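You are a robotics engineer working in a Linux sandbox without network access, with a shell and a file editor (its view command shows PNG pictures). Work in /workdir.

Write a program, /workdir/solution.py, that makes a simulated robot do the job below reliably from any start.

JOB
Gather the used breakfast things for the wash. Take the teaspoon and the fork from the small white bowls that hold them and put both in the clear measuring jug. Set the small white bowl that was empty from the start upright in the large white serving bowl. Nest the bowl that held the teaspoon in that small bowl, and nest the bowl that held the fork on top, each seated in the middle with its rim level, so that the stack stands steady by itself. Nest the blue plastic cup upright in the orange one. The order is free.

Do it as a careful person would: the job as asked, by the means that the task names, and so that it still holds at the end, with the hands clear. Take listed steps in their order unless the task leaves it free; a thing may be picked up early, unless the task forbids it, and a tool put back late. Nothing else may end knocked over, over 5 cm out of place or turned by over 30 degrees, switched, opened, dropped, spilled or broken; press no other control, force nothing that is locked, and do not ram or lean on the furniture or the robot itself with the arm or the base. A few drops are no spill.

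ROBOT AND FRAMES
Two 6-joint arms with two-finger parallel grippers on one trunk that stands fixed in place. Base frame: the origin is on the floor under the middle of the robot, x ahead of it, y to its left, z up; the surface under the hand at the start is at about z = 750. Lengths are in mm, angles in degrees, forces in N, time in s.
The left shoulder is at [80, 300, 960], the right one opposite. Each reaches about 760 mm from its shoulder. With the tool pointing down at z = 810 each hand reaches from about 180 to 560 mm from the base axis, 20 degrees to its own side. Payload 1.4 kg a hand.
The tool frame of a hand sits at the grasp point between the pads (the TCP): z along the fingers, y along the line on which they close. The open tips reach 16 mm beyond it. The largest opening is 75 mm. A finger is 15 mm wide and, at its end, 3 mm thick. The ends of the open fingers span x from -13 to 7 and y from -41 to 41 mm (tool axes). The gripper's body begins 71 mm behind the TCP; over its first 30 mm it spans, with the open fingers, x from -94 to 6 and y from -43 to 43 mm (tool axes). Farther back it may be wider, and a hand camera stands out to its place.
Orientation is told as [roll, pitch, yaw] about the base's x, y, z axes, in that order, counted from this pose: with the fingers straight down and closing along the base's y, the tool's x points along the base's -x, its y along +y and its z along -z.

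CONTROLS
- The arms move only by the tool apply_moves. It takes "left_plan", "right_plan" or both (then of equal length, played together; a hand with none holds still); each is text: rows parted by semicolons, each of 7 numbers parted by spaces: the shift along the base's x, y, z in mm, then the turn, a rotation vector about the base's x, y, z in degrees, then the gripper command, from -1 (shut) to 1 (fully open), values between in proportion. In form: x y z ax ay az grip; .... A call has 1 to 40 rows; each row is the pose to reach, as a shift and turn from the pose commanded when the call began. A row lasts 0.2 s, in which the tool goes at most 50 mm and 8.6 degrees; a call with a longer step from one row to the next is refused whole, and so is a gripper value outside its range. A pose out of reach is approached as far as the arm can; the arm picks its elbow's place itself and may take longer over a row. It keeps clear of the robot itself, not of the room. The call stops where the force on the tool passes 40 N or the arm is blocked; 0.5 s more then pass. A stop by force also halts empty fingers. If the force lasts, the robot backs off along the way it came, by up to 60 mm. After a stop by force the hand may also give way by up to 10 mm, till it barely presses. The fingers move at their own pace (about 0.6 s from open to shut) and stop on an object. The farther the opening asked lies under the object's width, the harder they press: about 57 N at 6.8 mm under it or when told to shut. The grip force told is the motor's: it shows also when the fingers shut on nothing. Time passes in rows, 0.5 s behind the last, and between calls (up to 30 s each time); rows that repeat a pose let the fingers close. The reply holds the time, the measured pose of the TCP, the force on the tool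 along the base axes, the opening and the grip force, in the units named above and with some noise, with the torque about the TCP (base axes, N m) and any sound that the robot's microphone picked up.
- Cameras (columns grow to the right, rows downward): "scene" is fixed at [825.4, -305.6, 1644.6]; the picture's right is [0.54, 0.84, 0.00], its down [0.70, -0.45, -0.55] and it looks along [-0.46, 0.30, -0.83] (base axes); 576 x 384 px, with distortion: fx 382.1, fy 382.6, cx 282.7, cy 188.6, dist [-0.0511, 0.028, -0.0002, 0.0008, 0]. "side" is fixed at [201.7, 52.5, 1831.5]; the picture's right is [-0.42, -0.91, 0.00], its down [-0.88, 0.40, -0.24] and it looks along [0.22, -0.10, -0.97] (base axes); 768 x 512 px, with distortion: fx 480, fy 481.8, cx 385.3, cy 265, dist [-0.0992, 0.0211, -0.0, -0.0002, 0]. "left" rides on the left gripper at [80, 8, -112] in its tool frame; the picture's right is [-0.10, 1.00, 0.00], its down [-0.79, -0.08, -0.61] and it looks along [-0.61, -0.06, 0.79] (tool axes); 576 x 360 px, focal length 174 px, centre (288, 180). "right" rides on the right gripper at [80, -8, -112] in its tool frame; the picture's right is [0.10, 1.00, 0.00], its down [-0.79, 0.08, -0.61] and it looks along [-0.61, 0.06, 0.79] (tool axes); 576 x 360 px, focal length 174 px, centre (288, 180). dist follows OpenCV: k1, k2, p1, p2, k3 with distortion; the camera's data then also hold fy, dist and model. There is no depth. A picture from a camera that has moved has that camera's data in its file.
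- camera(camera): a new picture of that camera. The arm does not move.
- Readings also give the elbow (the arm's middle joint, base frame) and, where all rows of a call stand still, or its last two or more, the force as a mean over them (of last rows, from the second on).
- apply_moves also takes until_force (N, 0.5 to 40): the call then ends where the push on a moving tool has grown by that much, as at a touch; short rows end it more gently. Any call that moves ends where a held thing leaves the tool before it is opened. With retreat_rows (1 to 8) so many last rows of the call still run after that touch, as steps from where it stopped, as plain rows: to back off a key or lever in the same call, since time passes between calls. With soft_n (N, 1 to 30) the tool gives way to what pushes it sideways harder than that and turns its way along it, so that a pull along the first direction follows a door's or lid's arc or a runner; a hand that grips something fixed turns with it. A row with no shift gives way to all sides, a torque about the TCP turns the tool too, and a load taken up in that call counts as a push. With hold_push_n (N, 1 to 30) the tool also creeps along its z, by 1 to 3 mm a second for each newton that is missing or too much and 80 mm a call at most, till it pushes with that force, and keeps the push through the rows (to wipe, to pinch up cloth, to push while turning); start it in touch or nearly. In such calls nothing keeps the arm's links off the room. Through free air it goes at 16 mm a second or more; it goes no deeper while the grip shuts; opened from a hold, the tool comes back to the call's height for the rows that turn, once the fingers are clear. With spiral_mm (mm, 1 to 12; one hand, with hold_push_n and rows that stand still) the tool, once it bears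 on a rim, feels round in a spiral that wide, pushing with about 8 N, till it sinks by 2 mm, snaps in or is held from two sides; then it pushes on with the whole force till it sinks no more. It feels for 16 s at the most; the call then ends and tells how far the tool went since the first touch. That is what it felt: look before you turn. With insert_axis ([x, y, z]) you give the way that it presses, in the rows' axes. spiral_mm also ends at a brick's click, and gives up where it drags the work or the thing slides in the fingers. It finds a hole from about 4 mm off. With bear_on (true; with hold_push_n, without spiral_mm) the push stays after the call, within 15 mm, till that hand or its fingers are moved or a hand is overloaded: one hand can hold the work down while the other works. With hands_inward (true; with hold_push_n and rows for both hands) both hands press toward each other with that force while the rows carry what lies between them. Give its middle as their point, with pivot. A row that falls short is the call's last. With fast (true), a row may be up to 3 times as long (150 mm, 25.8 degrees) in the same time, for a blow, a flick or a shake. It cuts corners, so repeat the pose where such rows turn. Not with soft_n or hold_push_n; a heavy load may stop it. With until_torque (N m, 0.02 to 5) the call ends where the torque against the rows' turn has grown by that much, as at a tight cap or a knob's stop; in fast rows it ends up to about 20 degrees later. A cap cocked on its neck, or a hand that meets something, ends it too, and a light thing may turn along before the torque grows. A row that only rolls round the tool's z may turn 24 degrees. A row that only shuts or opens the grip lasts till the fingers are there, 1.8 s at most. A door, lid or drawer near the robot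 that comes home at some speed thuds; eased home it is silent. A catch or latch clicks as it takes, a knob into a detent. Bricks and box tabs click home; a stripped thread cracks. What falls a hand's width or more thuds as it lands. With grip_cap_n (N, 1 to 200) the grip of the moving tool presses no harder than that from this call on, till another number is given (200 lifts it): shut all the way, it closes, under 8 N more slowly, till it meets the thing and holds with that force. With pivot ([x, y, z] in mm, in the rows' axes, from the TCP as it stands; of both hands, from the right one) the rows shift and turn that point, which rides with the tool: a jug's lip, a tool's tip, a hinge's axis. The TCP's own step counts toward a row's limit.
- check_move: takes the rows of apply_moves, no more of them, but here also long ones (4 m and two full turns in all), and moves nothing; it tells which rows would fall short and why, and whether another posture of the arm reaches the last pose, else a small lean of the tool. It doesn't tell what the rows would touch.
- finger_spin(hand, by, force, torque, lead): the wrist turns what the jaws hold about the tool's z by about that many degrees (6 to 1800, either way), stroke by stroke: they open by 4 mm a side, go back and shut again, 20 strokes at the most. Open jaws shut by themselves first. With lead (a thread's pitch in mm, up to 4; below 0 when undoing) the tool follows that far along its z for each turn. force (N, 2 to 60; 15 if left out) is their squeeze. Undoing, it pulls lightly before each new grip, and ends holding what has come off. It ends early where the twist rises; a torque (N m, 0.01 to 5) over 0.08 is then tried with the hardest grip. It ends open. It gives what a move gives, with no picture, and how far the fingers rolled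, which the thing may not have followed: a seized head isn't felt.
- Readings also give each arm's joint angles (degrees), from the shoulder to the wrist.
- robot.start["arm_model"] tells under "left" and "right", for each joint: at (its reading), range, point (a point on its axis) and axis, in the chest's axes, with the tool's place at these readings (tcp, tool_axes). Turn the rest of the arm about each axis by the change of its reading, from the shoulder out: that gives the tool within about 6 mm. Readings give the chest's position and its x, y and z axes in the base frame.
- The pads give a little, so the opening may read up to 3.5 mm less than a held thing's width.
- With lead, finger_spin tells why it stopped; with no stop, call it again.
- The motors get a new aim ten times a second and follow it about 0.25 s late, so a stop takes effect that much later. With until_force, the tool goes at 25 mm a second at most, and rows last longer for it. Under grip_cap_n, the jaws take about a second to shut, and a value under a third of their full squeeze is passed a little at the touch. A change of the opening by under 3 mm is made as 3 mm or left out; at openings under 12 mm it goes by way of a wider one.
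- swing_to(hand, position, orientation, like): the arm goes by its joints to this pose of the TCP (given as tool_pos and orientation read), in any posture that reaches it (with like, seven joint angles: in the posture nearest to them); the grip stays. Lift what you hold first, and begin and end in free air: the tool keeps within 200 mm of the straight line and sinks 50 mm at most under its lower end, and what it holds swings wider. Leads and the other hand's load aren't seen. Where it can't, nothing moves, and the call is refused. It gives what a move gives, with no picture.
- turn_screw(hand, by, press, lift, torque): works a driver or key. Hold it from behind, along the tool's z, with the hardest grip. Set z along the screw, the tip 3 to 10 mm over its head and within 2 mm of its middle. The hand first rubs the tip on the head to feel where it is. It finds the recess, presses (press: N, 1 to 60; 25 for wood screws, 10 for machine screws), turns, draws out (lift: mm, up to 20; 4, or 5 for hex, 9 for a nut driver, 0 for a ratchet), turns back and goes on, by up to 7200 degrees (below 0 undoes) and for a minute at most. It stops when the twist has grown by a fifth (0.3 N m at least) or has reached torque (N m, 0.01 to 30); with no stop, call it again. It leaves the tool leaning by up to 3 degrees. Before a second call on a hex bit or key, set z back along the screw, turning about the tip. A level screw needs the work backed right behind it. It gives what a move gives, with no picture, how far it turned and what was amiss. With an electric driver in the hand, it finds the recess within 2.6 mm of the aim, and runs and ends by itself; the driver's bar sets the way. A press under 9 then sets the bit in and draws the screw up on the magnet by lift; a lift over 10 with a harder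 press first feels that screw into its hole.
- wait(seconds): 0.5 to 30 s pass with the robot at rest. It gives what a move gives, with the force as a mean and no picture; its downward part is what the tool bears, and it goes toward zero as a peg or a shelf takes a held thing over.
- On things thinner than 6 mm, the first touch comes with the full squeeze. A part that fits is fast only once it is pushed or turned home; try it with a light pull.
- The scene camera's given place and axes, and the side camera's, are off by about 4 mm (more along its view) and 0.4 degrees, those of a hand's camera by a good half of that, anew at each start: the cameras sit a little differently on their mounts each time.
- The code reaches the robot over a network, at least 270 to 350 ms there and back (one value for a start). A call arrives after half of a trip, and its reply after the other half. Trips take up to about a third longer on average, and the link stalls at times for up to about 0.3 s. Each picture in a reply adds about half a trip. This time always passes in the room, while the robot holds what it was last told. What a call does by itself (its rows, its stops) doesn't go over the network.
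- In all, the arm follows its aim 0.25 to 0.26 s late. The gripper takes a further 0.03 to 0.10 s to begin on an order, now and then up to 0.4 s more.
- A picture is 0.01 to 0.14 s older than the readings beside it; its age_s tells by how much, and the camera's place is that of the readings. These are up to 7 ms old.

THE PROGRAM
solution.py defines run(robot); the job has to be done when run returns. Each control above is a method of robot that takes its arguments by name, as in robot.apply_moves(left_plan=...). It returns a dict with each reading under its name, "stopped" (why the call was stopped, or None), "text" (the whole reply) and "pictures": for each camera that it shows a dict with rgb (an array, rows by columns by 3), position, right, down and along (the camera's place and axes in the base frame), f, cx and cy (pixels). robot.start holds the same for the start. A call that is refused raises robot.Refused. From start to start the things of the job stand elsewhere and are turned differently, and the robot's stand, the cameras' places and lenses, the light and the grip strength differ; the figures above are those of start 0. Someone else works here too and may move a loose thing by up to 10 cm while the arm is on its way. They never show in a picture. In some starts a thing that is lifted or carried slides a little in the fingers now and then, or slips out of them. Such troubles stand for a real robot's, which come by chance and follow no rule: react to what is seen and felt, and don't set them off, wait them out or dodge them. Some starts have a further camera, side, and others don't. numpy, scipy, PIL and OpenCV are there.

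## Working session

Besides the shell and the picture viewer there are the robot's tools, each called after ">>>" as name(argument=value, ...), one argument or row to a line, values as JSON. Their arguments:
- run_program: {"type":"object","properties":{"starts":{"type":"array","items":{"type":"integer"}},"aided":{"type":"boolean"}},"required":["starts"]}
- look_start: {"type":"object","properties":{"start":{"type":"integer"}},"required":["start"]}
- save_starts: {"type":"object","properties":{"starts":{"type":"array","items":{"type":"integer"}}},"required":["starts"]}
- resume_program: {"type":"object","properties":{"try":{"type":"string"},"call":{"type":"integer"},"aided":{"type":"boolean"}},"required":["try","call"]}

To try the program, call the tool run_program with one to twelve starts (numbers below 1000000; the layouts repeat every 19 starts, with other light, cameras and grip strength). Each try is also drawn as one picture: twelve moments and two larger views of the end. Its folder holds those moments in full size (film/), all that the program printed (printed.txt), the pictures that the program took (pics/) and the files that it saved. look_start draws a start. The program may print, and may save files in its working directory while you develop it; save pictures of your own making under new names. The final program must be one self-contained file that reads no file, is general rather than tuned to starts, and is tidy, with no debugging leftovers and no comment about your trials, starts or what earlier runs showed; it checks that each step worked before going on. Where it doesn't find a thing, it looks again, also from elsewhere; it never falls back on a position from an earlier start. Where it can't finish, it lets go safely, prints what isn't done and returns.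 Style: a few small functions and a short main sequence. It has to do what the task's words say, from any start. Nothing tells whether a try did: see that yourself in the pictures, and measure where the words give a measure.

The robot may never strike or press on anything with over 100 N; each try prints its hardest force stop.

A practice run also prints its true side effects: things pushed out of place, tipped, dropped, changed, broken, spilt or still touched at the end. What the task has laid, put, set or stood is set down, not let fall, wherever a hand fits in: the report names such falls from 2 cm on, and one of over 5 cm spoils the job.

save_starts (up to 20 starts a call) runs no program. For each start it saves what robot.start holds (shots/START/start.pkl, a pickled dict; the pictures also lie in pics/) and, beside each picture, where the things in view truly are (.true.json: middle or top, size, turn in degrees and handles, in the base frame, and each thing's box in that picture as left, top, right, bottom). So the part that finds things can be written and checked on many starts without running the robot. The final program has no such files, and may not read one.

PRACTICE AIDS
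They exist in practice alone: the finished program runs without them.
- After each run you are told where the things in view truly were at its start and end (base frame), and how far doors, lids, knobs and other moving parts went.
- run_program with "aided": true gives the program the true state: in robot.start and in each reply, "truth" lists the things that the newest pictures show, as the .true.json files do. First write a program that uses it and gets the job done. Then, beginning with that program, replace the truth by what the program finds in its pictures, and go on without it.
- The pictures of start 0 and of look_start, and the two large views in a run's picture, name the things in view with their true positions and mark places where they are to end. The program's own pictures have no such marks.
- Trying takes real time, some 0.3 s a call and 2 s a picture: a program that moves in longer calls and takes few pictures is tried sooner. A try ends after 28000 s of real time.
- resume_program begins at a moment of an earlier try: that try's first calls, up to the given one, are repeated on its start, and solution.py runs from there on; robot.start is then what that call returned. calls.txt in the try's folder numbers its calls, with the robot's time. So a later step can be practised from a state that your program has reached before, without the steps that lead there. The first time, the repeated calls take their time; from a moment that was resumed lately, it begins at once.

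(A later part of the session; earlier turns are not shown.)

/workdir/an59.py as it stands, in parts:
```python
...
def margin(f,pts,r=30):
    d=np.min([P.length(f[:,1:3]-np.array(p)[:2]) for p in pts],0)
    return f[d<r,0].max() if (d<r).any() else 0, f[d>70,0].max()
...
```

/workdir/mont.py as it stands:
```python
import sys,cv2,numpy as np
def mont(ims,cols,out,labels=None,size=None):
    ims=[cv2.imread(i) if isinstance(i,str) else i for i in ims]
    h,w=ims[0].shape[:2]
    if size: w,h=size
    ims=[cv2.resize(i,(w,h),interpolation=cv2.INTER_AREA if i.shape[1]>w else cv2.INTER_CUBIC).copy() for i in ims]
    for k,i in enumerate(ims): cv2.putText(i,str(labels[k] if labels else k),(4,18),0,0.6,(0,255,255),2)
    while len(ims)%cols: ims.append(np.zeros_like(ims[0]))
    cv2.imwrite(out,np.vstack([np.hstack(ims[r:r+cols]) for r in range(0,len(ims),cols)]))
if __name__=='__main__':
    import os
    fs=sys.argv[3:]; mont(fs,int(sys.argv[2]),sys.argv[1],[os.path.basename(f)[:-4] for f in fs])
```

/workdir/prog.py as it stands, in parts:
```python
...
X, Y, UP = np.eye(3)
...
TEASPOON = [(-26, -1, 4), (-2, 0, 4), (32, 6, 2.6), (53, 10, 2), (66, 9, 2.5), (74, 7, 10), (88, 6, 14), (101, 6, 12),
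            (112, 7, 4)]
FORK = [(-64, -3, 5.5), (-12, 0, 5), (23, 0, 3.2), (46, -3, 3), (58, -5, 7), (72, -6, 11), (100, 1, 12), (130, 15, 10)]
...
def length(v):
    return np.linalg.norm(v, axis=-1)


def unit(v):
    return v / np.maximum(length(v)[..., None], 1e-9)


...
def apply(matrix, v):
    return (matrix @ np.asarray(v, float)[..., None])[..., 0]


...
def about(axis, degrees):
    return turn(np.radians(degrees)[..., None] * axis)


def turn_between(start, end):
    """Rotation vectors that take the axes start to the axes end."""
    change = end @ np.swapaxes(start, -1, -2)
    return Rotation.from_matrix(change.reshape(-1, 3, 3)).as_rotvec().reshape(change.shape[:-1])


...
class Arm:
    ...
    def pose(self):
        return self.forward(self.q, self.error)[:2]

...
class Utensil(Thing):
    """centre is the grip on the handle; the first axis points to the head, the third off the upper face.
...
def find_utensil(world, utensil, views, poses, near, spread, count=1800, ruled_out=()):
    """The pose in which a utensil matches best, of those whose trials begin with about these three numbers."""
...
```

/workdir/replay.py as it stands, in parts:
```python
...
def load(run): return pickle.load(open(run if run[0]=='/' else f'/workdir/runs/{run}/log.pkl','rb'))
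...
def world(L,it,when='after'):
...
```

```bash
cd /workdir; cat wrap.py; cat an62.py; cat lg.sh; cat replay.py; cat build.py
```

```text
# dev wrapper: logging around prog.py
import pickle, traceback, sys, time, copy
import numpy as np, cv2
import prog as P
np.set_printoptions(precision=1,suppress=True,linewidth=250,legacy='1.25')
OUT=open('dbg.txt','w',buffering=1); ITEMS=[]; MOVES=[]; G=dict(calls=0,truth=[],last={},all={})
def fmt(a): return (f'{a:.2f}' if abs(a)<2 else f'{a:.1f}') if isinstance(a,float) else '['+' '.join(fmt(x) for x in a)+']' if isinstance(a,(list,tuple)) else str(a)
def say(*a): print(G['calls'],*[fmt(x) for x in a],file=OUT)
P.trace=say
NAMES=('teaspoon','fork','cereal bowl','serving bowl','plastic cup','measuring jug')
class Spy:
    def __init__(s,robot,side): 
        s.r=robot; s.start=dict(robot.start); s.Refused=robot.Refused
        s.start['pictures']={k:v for k,v in robot.start['pictures'].items() if side or k!='side'}
        s.start.pop('truth',None)
    def __getattr__(s,n):
        def f(**k):
            r=getattr(s.r,n)(**k); G['calls']+=1
            if n=='apply_moves': MOVES.append((G['calls'],k,{a:b for a,b in r.items() if a not in('pictures','truth')}))
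            if r.get('stopped'): say('STOP',r['stopped'][:150])
            for line in r['text'].split('\n'):
                if 'sound' in line or 'heard' in line or 'short' in line: say('TEXT',line[:200])
            if n=='camera':
                G['pic']=dict(r['pictures'][k['camera']]); G['pic']['rgb']=cv2.imencode('.png',np.asarray(G['pic']['rgb']),[cv2.IMWRITE_PNG_COMPRESSION,1])[1]; G['truth']=[t for t in r.get('truth') or [] if 'centre' in t and t['name'] in NAMES]
                ch=[t for t in G['truth'] if (t['name'],tuple(t['centre']),t['tilt']) not in G['last']]
                for t in ch: G['last'][(t['name'],tuple(t['centre']),t['tilt'])]=1
                if ch: say('      T',*[f"{t['name'][:5]}{[int(x) for x in t['centre']]} y{t['yaw']:.0f} t{t['tilt']} z{int(t['foot_top_z'][0])}".replace(', ',',') for t in ch])
            return r
        return f
def things(w):
    if 'list' not in G: G['list']=w.vessels+w.cutlery
    return G['list']
def snap(w):
    T=things(w); ix=lambda t: None if t is None else T.index(t)
    return dict(state=w.state(),cov=w.cov.astype(np.float32),arms=[(a.q,a.opening,a.seen_at) for a in w.arms],
        things=[(t.laid,t.arm and w.arms.index(t.arm),ix(t.inside),getattr(t,'seat',None),t.lost) for t in T])
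def run(robot,main=None,side=None):
    import os
    if side is None: side=int(os.getcwd().split('start')[-1])%3==0
    spy=Spy(robot,side); pic=P.World.picture; look=P.World.look
    def pic2(w,mount):
        v=pic(w,mount); things(w); G['world']=w
        v.item=dict(cam=mount.name,pic=G['pic'],truth=G['truth'],call=G['calls']); return v
    def look2(w,*mounts):
        before=snap(w); p0=[a.pose()[0] for a in w.arms]; views=look(w,*mounts)
        ITEMS.append(dict(call=G['calls'],before=before,after=snap(w),views=[v.item for v in views]))
        out=[]
        for v in views:
            a=v.mount; out+=[a.name[:2]+('' if v.good else ' BAD')]
            if a in w.arms and len(views)<4 and a is mounts[0]: out+=[a.pose()[0],'d',a.pose()[0]-p0[w.arms.index(a)],'o',a.opening]
            out+=[f"{v.share(w.standing()):.2f}"]+[f"h{v.share([t]):.2f}" for t in w.vessels if t.arm]
        say('   look',*out)
        return views
    P.World.picture=pic2; P.World.look=look2
    sabotage(int(os.getcwd().split('start')[-1]))
    t0=time.process_time()
    try: (main or P.run)(spy)
    except Exception: say(traceback.format_exc()[-1500:]); print('EXCEPTION',traceback.format_exc()[-200:])
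    import resource; say('cpu',time.process_time()-t0,'MB',resource.getrusage(0).ru_maxrss//1000)
    summary(spy)
    pickle.dump(dict(start=robot.start,items=ITEMS,moves=MOVES,side=side),open('log.pkl','wb'))

def summary(spy):
    out=open('dbg.txt').read()
    print('calls',G['calls'],'BAD',out.count('BAD'),'stops',out.count('STOP'),'|',' '.join(l.replace('TROUBLE the','')[:48] for l in out.split('\n') if 'TROUBLE' in l)[:260])

def sabotage(start):
    """sab.py: SAB={start:[(name,dx,dy,dz,yaw[,tilt[,'t']])]}: let the thing fall after it was taken ('t': offsets from its seat)"""
    import sab
    todo=list(sab.SAB.get(start,[])); take=P.take; bring=P.bring
    def take2(w,thing,target):
        take(w,thing,target); ev=next((e for e in todo if e[0]==thing.name),None)
        if ev and len(ev)>6:
            todo.remove(ev); a=thing.arm; off,sa,ways,_=thing.seats(target,a)
            b=(P.rate_seats(w,a,thing,target,thing.hold())-2*P.length(P.turn_between(thing.axes,sa))).argmax()
            p,ax=P.tool_pose(thing.hold(),target.centre+off[b],P.about(P.Y,float(ev[5]))@sa[b])
            P.travel(w,a,p+ways[b]+[ev[1],ev[2],0],ax); w.look(*w.stands,*w.arms); thing.inside=target
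            a.line(p+ev[1:4],ax); say('SABOTAGE',*ev); a.jaws(15); a.line(a.pose()[0]+40*P.UP); a.jaws(0)
        elif ev:
            todo.remove(ev); a=thing.arm; p,ax=P.tool_pose(thing.hold(),*thing.home); ax=P.about(P.UP,float(ev[4]))@ax
            if len(ev)>5: ax=ax@P.about(P.X,float(ev[5]))
            a.line(a.pose()[0]+max(0,ev[3]-50)*P.UP+(60*P.UP if abs(ev[1])+abs(ev[2])>100 else 0)); h=max(a.pose()[0][2]-p[2],ev[3]); a.line(p+[ev[1],ev[2],h],ax); a.line(p+ev[1:4],ax); say('SABOTAGE',*ev); a.jaws(22); a.line(a.pose()[0]+30*P.UP); a.jaws(0)
    def bring2(w,thing,target):
        if thing.name in sab.SKIP or (start in getattr(sab,'ONLY',{}) and thing.name not in sab.ONLY[start]):
            if isinstance(thing,P.Utensil): thing.inside=None
            return True
        return bring(w,thing,target)
    P.take=take2; P.bring=bring2
# held fork in 037_start108 from the saved pictures
import replay as R, prog as P, numpy as np, json, cv2, sys
from prog import *
from mont import mont
D='runs/037_start108/pics/'
def pic(f):
    j=json.load(open(D+f+'.json')); j['rgb']=cv2.imread(D+f+'.png')[...,::-1].copy(); return j
L=R.load('038_start108')
def shape(u,roll):
    v=Utensil(u.name,FORK); M=about(X,float(roll))
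    u.spine=v.spine@M.T; u.margin=v.margin@M.T; u.strokes=[s@M.T for s in v.strokes]
def setup(n,side):
    it=[i for i in L['items'] if i['call']==79][0]; w,views=R.world(L,it)
    for a in w.arms:
        v=[v for v in views if v.mount is a][0]; p,ax=a.forward(a.q)[:2]; mp,ma=ax.T@(v.given[0]-p),ax.T@v.given[1]
        j=pic(f'{n+2+(a.name=="right")}_{a.name}'); A=as_axes([j[k] for k in('right','down','along')])@ma.T
        a.q=a.solve(np.array(j['position'])-A@mp,A,np.zeros(9),a.q)[0]
    w.arms[1].opening=2
    w.robot.pics={c:pic(f'{n+i}_{c}') for i,c in enumerate(('scene','side','left','right'))}
    u=w.cutlery[1]; a=w.arms[1]; p,ax=a.pose(); H=about(Y,-32.)@about(UP,180.)@TOOL_DOWN; hold=(-5*H[:,2],H)
    u.lay(p-ax@H.T@hold[0],ax@H.T,a); w.jug.lost=True
    return w,u,w.look(*(w.stands if side else w.stands[:1]),*w.arms)
ims=[];lab=[]
for n in (136,142,155,190,202):
  for side in (0,):
    w,u,views=setup(n,side); vs=views+2*[views[-1]]; out=[]; res=[]
    for roll in (0,90,-90):
        shape(u,roll); u.lost=True
        m=find_utensil(w,u,vs,dangling,[0,0,0],[15,15,70],3000); sw=np.degrees(turn_between(u.axes,m.axes)@u.arm.pose()[1][:,1])
        out.append(f'{roll}: {m.share:.2f} sw {sw:.0f} tip {m.centre+m.axes@u.spine[-1]}'); res.append((m,roll))
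    print(n,side,[round(v.share(w.standing()),2) for v in views],*out)
    m,roll=max(res,key=lambda r:r[0].share); shape(u,roll); u.lay(m.centre,m.axes,u.arm)
    ims+=[R.draw(w,views[0])[:560,250:850],R.draw(w,views[-1])[:560,280:880]]; lab+=[n,n]
mont(ims[:8],4,'/tmp/m.png',lab,(400,373))
# lg.sh RUN from to [width]
f=runs/$1/dbg.txt; [ -f $f ] || f=/tmp/mock_start$1/dbg.txt
awk -v a=$2 -v b=$3 '($1+0>=a && $1+0<=b) || $1!~/^[0-9]/' $f | grep -v "${5:-settle\| shows \|travel}" | sed 's/  */ /g; s/\[ /[/g; s/ \]/]/g' | cut -c1-${4:-150}
# offline helpers on logged runs (020 on)
import pickle,cv2,numpy as np,prog as P
from mont import mont
np.set_printoptions(precision=1,suppress=True,linewidth=220,legacy='1.25')
def load(run): return pickle.load(open(run if run[0]=='/' else f'/workdir/runs/{run}/log.pkl','rb'))
class Fake:
    def __init__(s,L):
        s.start=dict(L['start']); s.start['pictures']={k:v for k,v in s.start['pictures'].items() if L['side'] or k!='side'}; s.pics={}
    def camera(s,camera): return {'pictures':s.pics}
def world(L,it,when='after'):
    w=P.World(Fake(L)); S=it[when]; T=w.vessels+w.cutlery; w.cov=S['cov'].astype(float)
    for a,(q,o,seen) in zip(w.arms,S['arms']): a.q,a.opening,a.seen_at=q,o,seen
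    for t,(laid,arm,inside,seat,lost) in zip(T,S['things']):
        t.laid,t.arm,t.inside,t.lost=laid,None if arm is None else w.arms[arm],None if inside is None else T[inside],lost
        if t.arm: t.arm.load=t
        if seat is not None: t.seat=seat
    w.adopt(S['state'].copy(),[]); views=[]
    for v in it['views']:
        w.robot.pics={v['cam']:dict(v['pic'],rgb=cv2.imdecode(v['pic']['rgb'],1))}
        views.append(w.picture(next(m for m in w.stands+w.arms if m.name==v['cam'])))
    return w,views
def draw(w,v,k=2,mask=False):
    im=np.uint8(np.clip(v.rgb[...,::-1],0,255))
    if mask: im[v.clear<.5]//=2
    im=cv2.resize(im,None,fx=k,fy=k,interpolation=cv2.INTER_CUBIC)
    for t in w.vessels+w.cutlery:
        if t.lost: continue
        pts=t.surface() if t in w.cutlery else np.vstack([t.surface(24)[:24],P.outline(v,t,24)[0]])
        for p in (v.project(pts)+.5)*k-.5:
            if abs(p).max()<4000: cv2.circle(im,tuple(np.int32(p.round())),2,(255,0,255) if t in w.vessels else (0,0,255) if t.name=='fork' else (0,255,0),-1)
    return im
if __name__=='__main__':
    # replay.py RUN out cols call[:cam] ...
    import sys
    L=load(sys.argv[1]); ims=[]; lab=[]
    for c in sys.argv[4:]:
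        n,_,cam=c.partition(':'); it=min(L['items'],key=lambda it:abs(it['call']-int(n))); w,views=world(L,it)
        for v in views:
            if v.mount.name.startswith(cam) and (cam or v is views[0]): ims.append(draw(w,v)); lab.append(f"{it['call']} {v.mount.name}")
    cols=int(sys.argv[3]); W=min(1000,1500//cols); mont(ims,cols,sys.argv[2],lab,(W,W*360//576))
# build.py : prog.py without trace lines -> solution.py ; build.py dev : the logging wrapper
import re,sys,ast
if len(sys.argv)>1:
    open('solution.py','w').write("import sys\nsys.path.insert(0,'/workdir')\nimport wrap\ndef run(robot): wrap.run(robot)\n"); sys.exit()
s=open('prog.py').read().replace('def trace(*a):\n    pass\n\n\n','')
s=''.join(l for l in s.splitlines(True) if not re.match(r'\s*trace\(',l))
s=s.replace('except (Trouble, world.robot.Refused) as trouble:','except (Trouble, world.robot.Refused):')
assert 'trace(' not in s; t=ast.parse(s); open('solution.py','w').write(s)
names=[n.id for n in ast.walk(t) if isinstance(n,ast.Name) and isinstance(n.ctx,ast.Load)]+[n.attr for n in ast.walk(t) if isinstance(n,ast.Attribute) and isinstance(n.ctx,ast.Load)]
for n in ast.walk(t):
    if isinstance(n,(ast.FunctionDef,ast.ClassDef)) and n.name not in names and n.name not in('run','__init__'): print('unused',n.name)
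    if isinstance(n,ast.FunctionDef):
        loads={m.id for m in ast.walk(n) if isinstance(m,ast.Name) and isinstance(m.ctx,ast.Load)}
        for m in ast.walk(n):
            if isinstance(m,ast.Name) and isinstance(m.ctx,ast.Store) and m.id not in loads and m.id!='_': print('unused',n.name,m.id)
        if n.end_lineno-n.lineno>26: print('long',n.name,n.end_lineno-n.lineno)
    if isinstance(n,ast.Attribute) and isinstance(n.ctx,ast.Store) and n.attr not in names: print('unused attr',n.attr)
for n in t.body:
    if isinstance(n,ast.Assign):
        for m in ast.walk(n.targets[0]):
            if isinstance(m,ast.Name) and m.id not in names: print('unused const',m.id)
print(len(s.splitlines()),'lines, longest',max(map(len,s.splitlines())))
```

```bash
cd /workdir; time python3 an62.py; ls runs/037_start108/ runs/037_start108/pics | head -20; grep -n "" runs/037_start108/calls.txt | sed -n 1,5p | cut -c1-250
```

```text
136 0 [0.82, 0.87, 0.94] 0: 0.16 sw 79 tip [ 381.9 -155.1 1049.9] 90: 0.30 sw -25 tip [550.6 -65.6 911.2] -90: 0.09 sw -56 tip [604.3 -72.7 979.1]
142 0 [0.86, 0.86, 0.93] 0: 0.20 sw -33 tip [ 273.7 -345.4  921.3] 90: 0.32 sw -27 tip [ 270.5 -334.5  918.3] -90: 0.21 sw -16 tip [ 262.7 -369.5  917.6]
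155 0 [0.82, 0.88, 0.91] 0: 0.16 sw -40 tip [605.3 -67.  913. ] 90: 0.30 sw -24 tip [574.8 -68.8 906.9] -90: 0.11 sw -57 tip [628.6 -75.6 974.3]
190 0 [0.86, 0.87, 0.93] 0: 0.20 sw -24 tip [ 248.6 -360.2  923.5] 90: 0.37 sw -21 tip [ 253.9 -344.2  916.4] -90: 0.17 sw -44 tip [ 309.3 -349.1  934.8]
202 0 [0.85, 0.89, 0.95] 0: 0.16 sw -40 tip [631.6 -71.6 922.1] 90: 0.36 sw -27 tip [607.3 -69.5 911.1] -90: 0.13 sw -48 tip [651.1 -83.6 951.2]
runs/037_start108/:
calls.txt
film
film.png
pics
printed.txt
solution.py

runs/037_start108/pics:
000_left.json
000_left.png
000_right.json
000_right.png
000_scene.json
000_scene.png
000_side.json
000_side.png
001_scene.json
001_scene.png
002_side.json
1:1 0.3 s camera
2:2 0.8 s camera
3:3 3.6 s apply_moves
4:4 4.7 s apply_moves
5:5 7.4 s apply_moves
real	0m22.708s
user	0m25.216s
sys	0m0.156s
```

View /tmp/m.png

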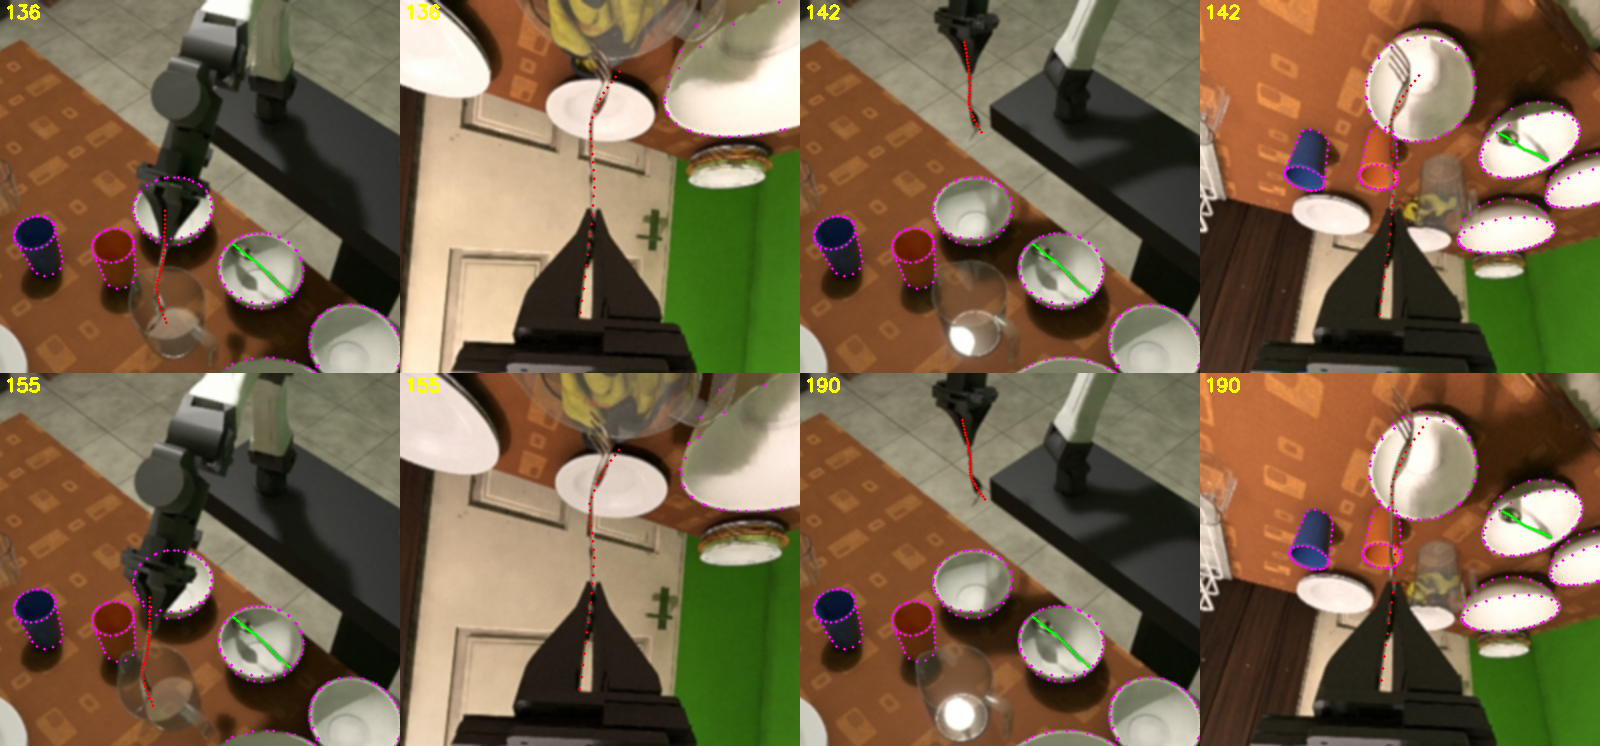

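```bash
cd /workdir; for f in runs/0{29,30,31,32,33,34,35,36,38}_*/dbg.txt; do awk -v f=$(basename $(dirname $f)) '/ swing /{s=$3" "$4" "$5; w=1; next} w&&/look/{match($0,/ o [0-9.]+/); print f, s, substr($0,RSTART,RLENGTH); w=0}' $f; done | sort -k2,2 -k3,3n | awk '{printf "%s %s %s sw%s o%s | ", substr($1,1,3) substr($1,10), substr($2,1,4),$3,$4,$6; if(NR%5==0) print ""}'
```

```text
03385 fork 0.25 sw8.7 o8.5 | 02960 fork 0.28 sw4.3 o8.3 | 03174 fork 0.34 sw3.3 o8.6 | 038108 fork 0.34 sw1.41 o8.8 | 02961 fork 0.35 sw1.71 o8.0 | 
02957 fork 0.36 sw6.6 o8.6 | 02963 fork 0.36 sw0.81 o8.2 | 03069 fork 0.36 sw0.03 o7.9 | 03383 fork 0.36 sw5.0 o8.2 | 03064 fork 0.37 sw1.15 o8.1 | 
036100 fork 0.37 sw6.3 o8.3 | 036102 fork 0.37 sw0.44 o8.5 | 036105 fork 0.37 sw6.7 o8.2 | 02962 fork 0.38 sw3.6 o8.6 | 03065 fork 0.38 sw4.2 o8.4 | 
03066 fork 0.38 sw0.25 o8.7 | 02958 fork 0.39 sw0.68 o8.4 | 02959 fork 0.39 sw4.8 o8.2 | 03282 fork 0.39 sw3.0 o8.6 | 036106 fork 0.39 sw6.4 o8.8 | 
03068 fork 0.40 sw1.81 o7.9 | 03070 fork 0.40 sw3.4 o8.3 | 036104 fork 0.40 sw1.17 o7.9 | 03173 fork 0.41 sw2.9 o8.6 | 03067 fork 0.42 sw1.49 o8.3 | 
036101 fork 0.42 sw2.4 o9.0 | 036103 fork 0.42 sw1.26 o8.2 | 03068 teas 0.16 sw12.4 o1.40 | 03069 teas 0.18 sw0.64 o2.2 | 03176 teas 0.18 sw5.6 o1.80 | 
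02957 teas 0.19 sw7.6 o1.40 | 03590 teas 0.20 sw5.4 o1.60 | 02958 teas 0.23 sw9.5 o1.50 | 03175 teas 0.24 sw0.42 o2.9 | 036102 teas 0.24 sw6.3 o2.1 | 
02960 teas 0.25 sw5.0 o2.1 | 036104 teas 0.29 sw6.1 o2.5 | 02961 teas 0.30 sw11.6 o1.80 | 03173 teas 0.30 sw3.0 o2.6 | 03592 teas 0.30 sw5.8 o2.1 | 
02963 teas 0.33 sw8.2 o2.3 | 02962 teas 0.34 sw3.2 o2.4 | 03064 teas 0.34 sw3.4 o7.0 | 03492 teas 0.34 sw9.5 o7.0 | 03067 teas 0.35 sw2.7 o7.7 | 
03490 teas 0.35 sw1.77 o7.0 | 02959 teas 0.36 sw3.1 o8.2 | 03065 teas 0.36 sw2.9 o7.6 | 036105 teas 0.36 sw11.9 o7.7 | 036106 teas 0.36 sw1.72 o7.0 | 
03070 teas 0.37 sw2.5 o7.6 | 03386 teas 0.38 sw7.4 o5.8 | 036103 teas 0.38 sw4.5 o7.6 | 03066 teas 0.39 sw1.83 o7.8 | 036100 teas 0.39 sw0.38 o7.7 | 
03174 teas 0.40 sw3.5 o7.1 | 03491 teas 0.40 sw2.9 o7.7 | 03591 teas 0.40 sw4.7 o7.5 | 036101 teas 0.43 sw6.3 o7.8 | 
```

```bash
cd /workdir; sed -i 's/m=find_utensil(w,u,vs,dangling,\[0,0,0\],\[15,15,70\],3000)/m=find_utensil(w,u,vs,dangling,[0,0,0],[80,15,70],6000)/; s/sw {sw:.0f} tip/sw {sw:.0f} sl {(m.centre-u.centre)@m.axes} tip/' an62.py; time python3 an62.py
```

```text
136 0 [0.82, 0.87, 0.94] 0: 0.14 sw -39 sl [25.7 -3.3 -8.9] tip [581.2 -59.9 910.4] 90: 0.30 sw -25 sl [12.4  2.7 -3.5] tip [550.9 -65.3 910.7] -90: 0.11 sw -51 sl [-34.8   2.3 -10.2] tip [586.  -79.9 985.6]
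142 0 [0.86, 0.86, 0.93] 0: 0.24 sw -48 sl [31.8  0.2  0.4] tip [ 312.8 -325.9  902. ] 90: 0.33 sw -27 sl [12.1  2.9 -2.3] tip [ 270.7 -334.2  917.4] -90: 0.27 sw -26 sl [42.2  2.  -5.1] tip [ 284.4 -358.7  887.1]
155 0 [0.82, 0.88, 0.91] 0: 0.17 sw -51 sl [28.2 -1.4 -6. ] tip [626.8 -57.9 917.7] 90: 0.32 sw -32 sl [34.6  3.1 -7.9] tip [598.8 -59.2 892.2] -90: 0.17 sw -20 sl [43.3  3.6 -5.1] tip [582.2 -99.2 871.2]
190 0 [0.86, 0.87, 0.93] 0: 0.23 sw -27 sl [23.   0.7  1.9] tip [ 259.  -363.1  907.7] 90: 0.37 sw -22 sl [14.6  2.3 -1.7] tip [ 255.9 -343.2  916.2] -90: 0.25 sw -19 sl [48.5  2.3 -5.8] tip [ 257.9 -375.4  883.5]
202 0 [0.85, 0.89, 0.95] 0: 0.16 sw -35 sl [38.   1.5 -9.5] tip [631.1 -75.7 893. ] 90: 0.37 sw -28 sl [ 23.2   2.2 -11.3] tip [618.9 -65.2 905.2] -90: 0.22 sw -23 sl [47.   3.7 -7.8] tip [622.  -96.5 876.6]
real	0m42.781s
user	0m45.399s
sys	0m0.152s
```

```bash
cd /workdir; python3 - <<'E'
import cv2, numpy as np
from mont import mont
D='runs/037_start108/pics/'
ims=[]
for n in (142,190):
    s=cv2.imread(D+f'{n}_scene.png'); h=cv2.imread(D+f'{n+3}_right.png'); sd=cv2.imread(D+f'{n+1}_side.png')
    ims+=[cv2.resize(s[0:130,200:300],None,fx=5,fy=5,interpolation=cv2.INTER_CUBIC),cv2.resize(h[20:280,190:390],None,fx=2.5,fy=2.5,interpolation=cv2.INTER_CUBIC)]
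cv2.imwrite('/tmp/m.png',np.hstack(ims)[:, :2000])
E
```

```text
(no output)
```

View /tmp/m.png

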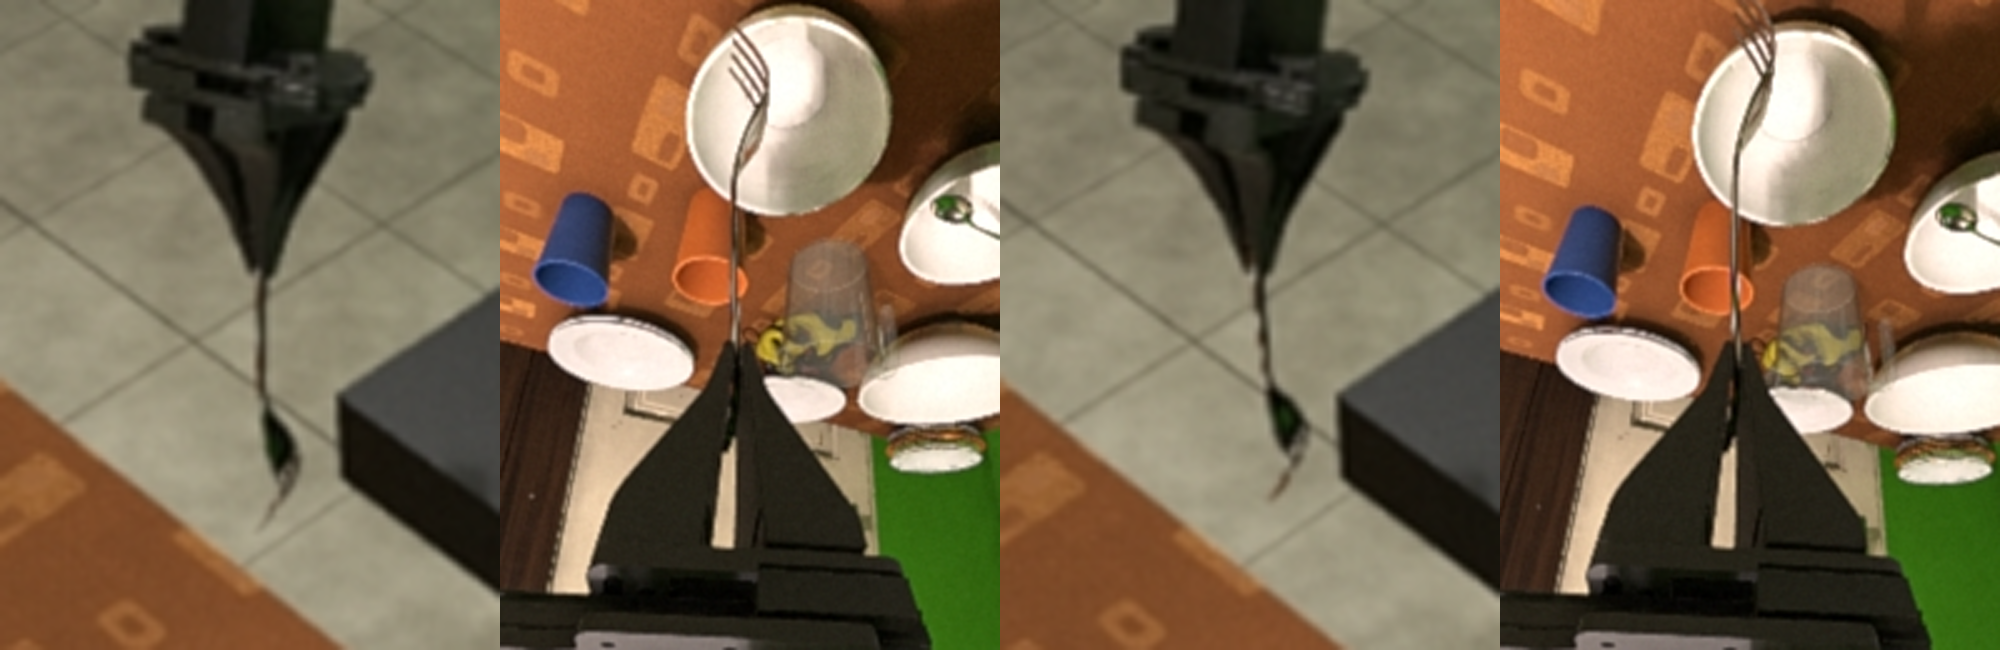

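```bash
cd /workdir; python3 - <<'E'
import replay as R, re
L=R.load('030_start68')
calls=[int(l.split()[0]) for l in open('runs/030_start68/dbg.txt') if ' swing ' in l]
print(calls)
it=[i for i in L['items'] if i['call']==calls[1]][0]
for v in it['views']: print(v['cam'],[t for t in v['truth'] if t['name']=='teaspoon'])
E
ls runs | tr '\n' ' ' | cut -c1-3000; df -h . | tail -1
```

```text
[66, 136]
scene [{'name': 'teaspoon', 'centre': [617.0, -85.0, 993.0], 'size': [140.0, 29.0, 14.0], 'yaw': 171.0, 'tilt': 94, 'foot_top_z': [928.0, 1059.0], 'handles': [[628.0, -86.0, 1009.0]]}]
left [{'name': 'teaspoon', 'centre': [617.0, -85.0, 993.0], 'size': [140.0, 29.0, 14.0], 'yaw': 171.0, 'tilt': 94, 'foot_top_z': [928.0, 1059.0], 'handles': [[628.0, -86.0, 1009.0]]}]
right [{'name': 'teaspoon', 'centre': [617.0, -85.0, 993.0], 'size': [140.0, 29.0, 14.0], 'yaw': 171.0, 'tilt': 94, 'foot_top_z': [928.0, 1059.0], 'handles': [[628.0, -86.0, 1009.0]]}]
002_start9 004_start0 005_start3 005_start5 006_start1 007_start1 008_start1 009_start3 010_start3 011_start3 012_start3 013_start0 013_start1 013_start2 013_start4 013_start5 013_start6 014_start0 014_start7 014_start8 015_start10 015_start11 015_start12 015_start13 015_start14 015_start15 015_start16 015_start17 015_start18 015_start19 015_start21 015_start9 016_start0 016_start1 016_start13 016_start15 016_start2 016_start21 016_start4 016_start9 017_start0 017_start1 017_start2 017_start4 018_start0 018_start1 018_start2 018_start4 019_start0 019_start1 019_start2 019_start4 020_start0 020_start1 020_start2 020_start5 021_start0 021_start1 021_start2 021_start5 022_start10 022_start3 022_start6 022_start7 022_start8 022_start9 023_start11 023_start12 023_start13 023_start14 023_start15 023_start16 023_start17 024_start13 024_start17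 024_start2 024_start3 024_start7 024_start9 025_start18 025_start20 025_start23 025_start24 025_start31 025_start33 025_start36 026_start36 026_start40 026_start41 026_start44 026_start46 026_start49 027_start42 027_start43 027_start45 027_start47 027_start48 027_start50 028_start51 028_start52 028_start53 028_start54 028_start55 028_start56 029_start57 029_start58 029_start59 029_start60 029_start61 029_start62 029_start63 030_start64 030_start65 030_start66 030_start67 030_start68 030_start69 030_start70 031_start71 031_start72 031_start73 031_start74 031_start75 031_start76 032_start77 032_start78 032_start79 032_start80 032_start81 032_start82 033_start79 033_start81 033_start83 033_start84 033_start85 033_start86 034_start87 034_start88 034_start89 034_start90 034_start91 034_start92 035_start88 035_start89 035_start90 035_start91 035_start92 036_start100 036_start101 036_start102 036_start103 036_start104 036_start105 036_start106 037_start107 037_start108 037_start109 037_start110 037_start111 037_start112 038_start108 039_start108 040_start108 
/dev/vda        252G   17G   65G  21% /
```

```bash
cd /workdir; cat > an63.py <<'E'
# held utensil over the jug: cache worlds, then compare searches against truth
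import replay as R, prog as P, numpy as np, glob, pickle, sys, os
out=[]
for f in sorted(glob.glob('runs/0*/dbg.txt')):
    run=f.split('/')[1]
    if int(run[:3])<26: continue
    calls=[int(l.split()[0]) for l in open(f) if ' swing ' in l]
    if not calls or not os.path.exists(f'runs/{run}/log.pkl'): continue
    L=R.load(run)
    for c in calls:
        its=[i for i in L['items'] if i['call']==c]
        if not its: continue
        k=L['items'].index(its[0])
        out.append((run,dict(start=dict(L['start']),side=L['side']),its[0]))
for o in out: o[1]['start']['pictures']={k:{a:b for a,b in v.items() if a!='rgb'} for k,v in o[1]['start']['pictures'].items()}
pickle.dump(out,open('an63.pkl','wb')); print(len(out))
E
time python3 an63.py
cat > an64.py <<'E'
import replay as R, prog as P, numpy as np, pickle, sys
from prog import *
C=pickle.load(open('an63.pkl','rb'))
def shape(u,roll):
    v=Utensil(u.name,FORK if u.name=='fork' else TEASPOON); M=about(X,float(roll))
    u.spine=v.spine@M.T; u.margin=v.margin@M.T; u.strokes=[s@M.T for s in v.strokes]
def truth(it,u):
    t=[t for v in it['views'] for t in v['truth'] if t['name']==u.name][-1]
    c=np.array(t['centre']); d=unit(c-t['handles'][0]); return c,d,t
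def dangling2(world,utensil,trials):
    place,axes=utensil.arm.pose()
    swing,slide=about(axes[:,1],trials[:,2]),apply(utensil.axes,trials[:,[0,0,1]]*[1,0,0.3])
    return place+apply(swing,utensil.centre-place+slide),swing@utensil.axes@about(UP,0.8*trials[:,3])@about(X,4*trials[:,4])
if __name__=='__main__':
  k=int(sys.argv[1])
  for run,L,it in C[k::2]:
    w,views=R.world(L,it); u=[u for u in w.cutlery if u.arm][0]; c,d,t=truth(it,u)
    vs=views+2*[v for v in views if v.mount is u.arm]
    err=lambda centre,axes:(centre+axes@(u.spine[0]+u.spine[-1])/2-c)
    s=f"{run[:3]}.{run[9:]} {u.name[:4]} o{u.arm.opening:.1f} nom {length(err(u.centre,u.axes)):.0f}"
    m=find_utensil(w,u,vs,dangling,[0,0,0],[15,15,50]); s+=f" old {m.share:.2f} {length(err(*m[1:])):.0f}"
    u.lost=True
    for roll in (0,90,-90):
        shape(u,roll); m=find_utensil(w,u,vs,dangling2,[0,0,0],[45,15,60],4000)
        sw=np.degrees(turn_between(u.axes,m.axes)@u.arm.pose()[1][:,1])
        s+=f" |{m.share:.2f} sw{sw:.0f} sl{(m.centre-u.centre)@m.axes[:,0]:.0f} e{length(err(*m[1:])):.0f}"
    print(s,flush=True)
E
export OMP_NUM_THREADS=1; (python3 an64.py 0 > a.txt & python3 an64.py 1 > b.txt; wait); cat a.txt b.txt | sort -k2,2 -k3,3V
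```

```text
82
027.50 fork o5.9 nom 43 old 0.17 47 |0.42 sw-46 sl-25 e13 |0.32 sw62 sl42 e89 |0.32 sw-38 sl-15 e16
030.68 fork o7.9 nom 5 old 0.40 6 |0.42 sw-3 sl2 e8 |0.36 sw6 sl12 e13 |0.35 sw-54 sl44 e79
030.69 fork o7.9 nom 11 old 0.37 12 |0.41 sw-2 sl-3 e12 |0.36 sw5 sl12 e23 |0.35 sw52 sl27 e36
036.104 fork o7.9 nom 12 old 0.40 10 |0.42 sw-6 sl-3 e18 |0.42 sw4 sl10 e21 |0.41 sw35 sl28 e31
029.61 fork o8.0 nom 9 old 0.35 9 |0.38 sw-6 sl4 e15 |0.35 sw10 sl10 e12 |0.32 sw27 sl18 e22
030.64 fork o8.1 nom 13 old 0.38 12 |0.39 sw-3 sl2 e8 |0.40 sw58 sl32 e32 |0.30 sw15 sl11 e11
027.43 fork o8.2 nom 13 old 0.36 10 |0.43 sw-25 sl23 e30 |0.38 sw-7 sl-31 e41 |0.40 sw25 sl35 e30
029.59 fork o8.2 nom 10 old 0.40 8 |0.44 sw-10 sl6 e18 |0.39 sw50 sl19 e22 |0.34 sw-29 sl-6 e38
029.63 fork o8.2 nom 6 old 0.35 7 |0.37 sw-1 sl2 e8 |0.33 sw2 sl9 e14 |0.30 sw-53 sl32 e66
033.83 fork o8.2 nom 6 old 0.36 8 |0.40 sw4 sl-3 e4 |0.37 sw-9 sl18 e29 |0.34 sw56 sl33 e49
036.103 fork o8.2 nom 6 old 0.42 5 |0.44 sw-34 sl21 e41 |0.40 sw-16 sl-45 e45 |0.33 sw10 sl15 e15
036.105 fork o8.2 nom 9 old 0.37 15 |0.38 sw-12 sl5 e24 |0.39 sw-20 sl-37 e35 |0.33 sw20 sl23 e29
029.60 fork o8.3 nom 7 old 0.28 7 |0.32 sw4 sl4 e5 |0.36 sw15 sl33 e30 |0.36 sw18 sl5 e8
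030.67 fork o8.3 nom 10 old 0.42 10 |0.44 sw-29 sl15 e33 |0.34 sw-7 sl13 e24 |0.33 sw28 sl17 e29
030.70 fork o8.3 nom 14 old 0.41 19 |0.42 sw8 sl8 e13 |0.37 sw52 sl26 e24 |0.40 sw-56 sl51 e95
036.100 fork o8.3 nom 9 old 0.37 6 |0.40 sw7 sl7 e6 |0.44 sw41 sl22 e22 |0.37 sw29 sl16 e17
026.46 fork o8.4 nom 17 old 0.38 9 |0.46 sw3 sl16 e14 |0.42 sw-0 sl-31 e49 |0.33 sw-50 sl40 e77
028.54 fork o8.4 nom 7 old 0.36 8 |0.41 sw3 sl6 e11 |0.41 sw1 sl15 e19 |0.38 sw6 sl10 e10
029.58 fork o8.4 nom 6 old 0.39 7 |0.44 sw-9 sl6 e13 |0.42 sw-24 sl32 e51 |0.35 sw-56 sl34 e69
030.65 fork o8.4 nom 13 old 0.38 13 |0.37 sw-33 sl25 e46 |0.41 sw-7 sl-50 e41 |0.41 sw33 sl21 e34
033.85 fork o8.5 nom 7 old 0.25 10 |0.32 sw-27 sl46 e50 |0.40 sw-9 sl-33 e41 |0.33 sw61 sl32 e49
036.102 fork o8.5 nom 10 old 0.37 12 |0.39 sw-3 sl4 e10 |0.38 sw56 sl27 e31 |0.33 sw-30 sl2 e43
026.40 fork o8.6 nom 12 old 0.34 5 |0.41 sw2 sl13 e3 |0.36 sw-12 sl44 e45 |0.40 sw49 sl44 e43
026.44 fork o8.6 nom 10 old 0.34 9 |0.41 sw-6 sl15 e9 |0.38 sw-26 sl47 e48 |0.38 sw-51 sl55 e70
027.47 fork o8.6 nom 5 old 0.32 10 |0.42 sw-4 sl12 e15 |0.44 sw-27 sl58 e69 |0.30 sw-36 sl-9 e23
027.48 fork o8.6 nom 12 old 0.33 6 |0.33 sw-34 sl43 e51 |0.41 sw-5 sl-20 e35 |0.38 sw15 sl29 e18
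028.56 fork o8.6 nom 2 old 0.39 5 |0.44 sw7 sl6 e9 |0.42 sw-26 sl30 e42 |0.43 sw38 sl43 e47
029.57 fork o8.6 nom 5 old 0.36 8 |0.35 sw-23 sl10 e27 |0.38 sw-34 sl-41 e36 |0.43 sw17 sl19 e23
029.62 fork o8.6 nom 6 old 0.39 8 |0.38 sw-25 sl17 e32 |0.45 sw13 sl9 e14 |0.46 sw20 sl23 e25
031.73 fork o8.6 nom 7 old 0.40 5 |0.43 sw6 sl7 e4 |0.41 sw52 sl45 e51 |0.34 sw14 sl-6 e12
031.74 fork o8.6 nom 12 old 0.34 9 |0.38 sw-21 sl14 e25 |0.38 sw-48 sl-20 e32 |0.39 sw-7 sl21 e20
032.82 fork o8.6 nom 7 old 0.39 7 |0.43 sw-11 sl-1 e7 |0.36 sw-9 sl16 e24 |0.36 sw-50 sl15 e50
030.66 fork o8.7 nom 7 old 0.37 9 |0.39 sw-2 sl4 e8 |0.37 sw-5 sl15 e15 |0.38 sw11 sl12 e19
026.36 fork o8.8 nom 16 old 0.32 5 |0.41 sw-5 sl19 e14 |0.37 sw-15 sl-35 e48 |0.36 sw14 sl24 e15
026.41 fork o8.8 nom 12 old 0.32 2 |0.41 sw1 sl18 e8 |0.38 sw-19 sl52 e55 |0.35 sw-40 sl23 e54
036.106 fork o8.8 nom 4 old 0.39 8 |0.40 sw-7 sl9 e16 |0.41 sw-21 sl-44 e41 |0.37 sw11 sl9 e9
038.108 fork o8.8 nom 6 old 0.34 9 |0.38 sw-28 sl31 e50 |0.41 sw-4 sl-41 e43 |0.36 sw14 sl23 e21
026.49 fork o9.0 nom 9 old 0.40 6 |0.46 sw-16 sl20 e16 |0.42 sw57 sl33 e43 |0.36 sw-39 sl18 e44
036.101 fork o9.0 nom 4 old 0.42 7 |0.44 sw-10 sl5 e11 |0.42 sw16 sl11 e16 |0.38 sw22 sl12 e18
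029.57 teas o1.4 nom 20 old 0.18 15 |0.25 sw20 sl-11 e8 |0.30 sw51 sl64 e78 |0.38 sw-36 sl-4 e44
030.68 teas o1.4 nom 18 old 0.16 10 |0.21 sw13 sl-4 e9 |0.32 sw7 sl45 e58 |0.29 sw58 sl37 e54
027.43 teas o1.5 nom 14 old 0.26 13 |0.34 sw18 sl6 e12 |0.30 sw-28 sl-24 e28 |0.33 sw18 sl48 e44
029.58 teas o1.5 nom 8 old 0.23 4 |0.25 sw8 sl-3 e4 |0.41 sw10 sl51 e56 |0.37 sw42 sl42 e51
027.42 teas o1.6 nom 22 old 0.26 22 |0.30 sw15 sl-4 e14 |0.34 sw56 sl50 e55 |0.35 sw-1 sl43 e54
035.90 teas o1.6 nom 8 old 0.20 9 |0.21 sw7 sl-2 e11 |0.41 sw9 sl47 e55 |0.34 sw46 sl29 e50
026.40 teas o1.8 nom 3 old 0.34 4 |0.39 sw28 sl3 e12 |0.40 sw33 sl41 e49 |0.40 sw-39 sl14 e45
029.61 teas o1.8 nom 21 old 0.30 10 |0.36 sw29 sl-11 e4 |0.38 sw55 sl50 e64 |0.36 sw-47 sl-4 e54
031.76 teas o1.8 nom 7 old 0.19 10 |0.25 sw46 sl50 e67 |0.28 sw59 sl34 e59 |0.34 sw16 sl63 e67
029.60 teas o2.1 nom 6 old 0.25 8 |0.31 sw-33 sl31 e51 |0.37 sw68 sl34 e71 |0.37 sw5 sl40 e44
035.92 teas o2.1 nom 4 old 0.31 7 |0.33 sw-42 sl9 e38 |0.46 sw46 sl21 e43 |0.35 sw-29 sl44 e57
036.102 teas o2.1 nom 13 old 0.24 12 |0.26 sw8 sl-5 e12 |0.27 sw15 sl36 e46 |0.33 sw-6 sl48 e55
030.69 teas o2.2 nom 12 old 0.18 12 |0.22 sw-32 sl12 e49 |0.35 sw-25 sl45 e70 |0.33 sw38 sl30 e38
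026.46 teas o2.3 nom 3 old 0.30 7 |0.32 sw-7 sl-6 e10 |0.34 sw-17 sl50 e57 |0.37 sw-66 sl41 e80
029.63 teas o2.3 nom 5 old 0.33 9 |0.31 sw4 sl-1 e7 |0.30 sw8 sl40 e44 |0.37 sw-56 sl4 e45
029.62 teas o2.4 nom 5 old 0.34 5 |0.33 sw-4 sl-6 e6 |0.44 sw-52 sl-7 e35 |0.40 sw-17 sl50 e60
036.104 teas o2.5 nom 13 old 0.29 11 |0.30 sw6 sl-2 e11 |0.37 sw49 sl38 e57 |0.34 sw-61 sl50 e95
031.73 teas o2.6 nom 5 old 0.30 5 |0.35 sw-59 sl34 e69 |0.34 sw39 sl37 e48 |0.38 sw-61 sl50 e93
031.75 teas o2.9 nom 10 old 0.24 7 |0.23 sw53 sl40 e62 |0.21 sw6 sl13 e15 |0.41 sw-18 sl22 e25
033.86 teas o5.8 nom 6 old 0.38 4 |0.44 sw15 sl3 e4 |0.36 sw-58 sl42 e73 |0.41 sw-54 sl35 e62
026.36 teas o7.0 nom 12 old 0.34 9 |0.42 sw-1 sl-5 e18 |0.32 sw-22 sl53 e72 |0.33 sw53 sl59 e71
034.90 teas o7.0 nom 6 old 0.35 9 |0.40 sw-4 sl3 e9 |0.35 sw-7 sl45 e52 |0.29 sw30 sl57 e70
034.92 teas o7.0 nom 11 old 0.33 3 |0.43 sw12 sl-9 e5 |0.37 sw46 sl33 e56 |0.34 sw-61 sl20 e61
036.106 teas o7.0 nom 7 old 0.36 9 |0.35 sw1 sl2 e10 |0.37 sw-17 sl56 e67 |0.35 sw51 sl48 e67
031.74 teas o7.1 nom 10 old 0.39 11 |0.43 sw-3 sl-1 e9 |0.30 sw9 sl46 e52 |0.39 sw40 sl38 e46
030.64 teas o7.3 nom 13 old 0.35 11 |0.40 sw-2 sl-6 e11 |0.42 sw53 sl52 e75 |0.39 sw10 sl45 e54
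027.45 teas o7.4 nom 5 old 0.37 5 |0.42 sw-2 sl4 e5 |0.37 sw5 sl43 e43 |0.36 sw-45 sl1 e33
026.41 teas o7.5 nom 8 old 0.34 10 |0.38 sw-9 sl4 e15 |0.36 sw57 sl52 e77 |0.38 sw-58 sl59 e97
035.91 teas o7.5 nom 9 old 0.40 13 |0.47 sw-8 sl6 e20 |0.37 sw19 sl40 e38 |0.43 sw-50 sl-0 e43
026.44 teas o7.6 nom 7 old 0.37 7 |0.44 sw45 sl50 e76 |0.49 sw-26 sl-52 e49 |0.32 sw45 sl67 e91
030.65 teas o7.6 nom 11 old 0.36 11 |0.38 sw-8 sl1 e17 |0.40 sw-52 sl27 e66 |0.39 sw1 sl38 e47
030.70 teas o7.6 nom 8 old 0.37 7 |0.38 sw5 sl-1 e8 |0.31 sw-36 sl37 e60 |0.31 sw46 sl43 e59
036.103 teas o7.6 nom 10 old 0.38 8 |0.38 sw3 sl-8 e7 |0.39 sw-58 sl35 e72 |0.35 sw-28 sl37 e56
030.67 teas o7.7 nom 9 old 0.35 9 |0.37 sw8 sl-0 e9 |0.36 sw-8 sl44 e55 |0.37 sw19 sl47 e58
034.91 teas o7.7 nom 11 old 0.40 12 |0.46 sw-7 sl7 e19 |0.38 sw13 sl45 e42 |0.39 sw-48 sl-5 e42
036.100 teas o7.7 nom 6 old 0.39 6 |0.43 sw2 sl-3 e7 |0.43 sw-1 sl37 e40 |0.37 sw-51 sl17 e52
036.105 teas o7.7 nom 9 old 0.37 7 |0.40 sw-7 sl-3 e6 |0.33 sw-5 sl35 e44 |0.37 sw11 sl30 e39
026.49 teas o7.8 nom 6 old 0.39 8 |0.42 sw-12 sl12 e23 |0.40 sw-1 sl39 e45 |0.38 sw19 sl48 e58
027.48 teas o7.8 nom 8 old 0.32 3 |0.32 sw-4 sl-5 e6 |0.23 sw-31 sl49 e69 |0.41 sw6 sl15 e20
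027.50 teas o7.8 nom 4 old 0.41 4 |0.45 sw-7 sl0 e6 |0.38 sw-25 sl48 e56 |0.39 sw48 sl49 e69
030.66 teas o7.8 nom 4 old 0.39 5 |0.40 sw-6 sl-0 e6 |0.34 sw9 sl44 e50 |0.39 sw-44 sl3 e40
036.101 teas o7.8 nom 4 old 0.43 8 |0.46 sw11 sl2 e5 |0.45 sw-55 sl6 e49 |0.47 sw24 sl41 e48
029.59 teas o8.2 nom 5 old 0.36 3 |0.37 sw-5 sl2 e7 |0.35 sw36 sl50 e68 |0.44 sw-48 sl-1 e41
real	0m4.332s
user	0m1.643s
sys	0m2.516s
```

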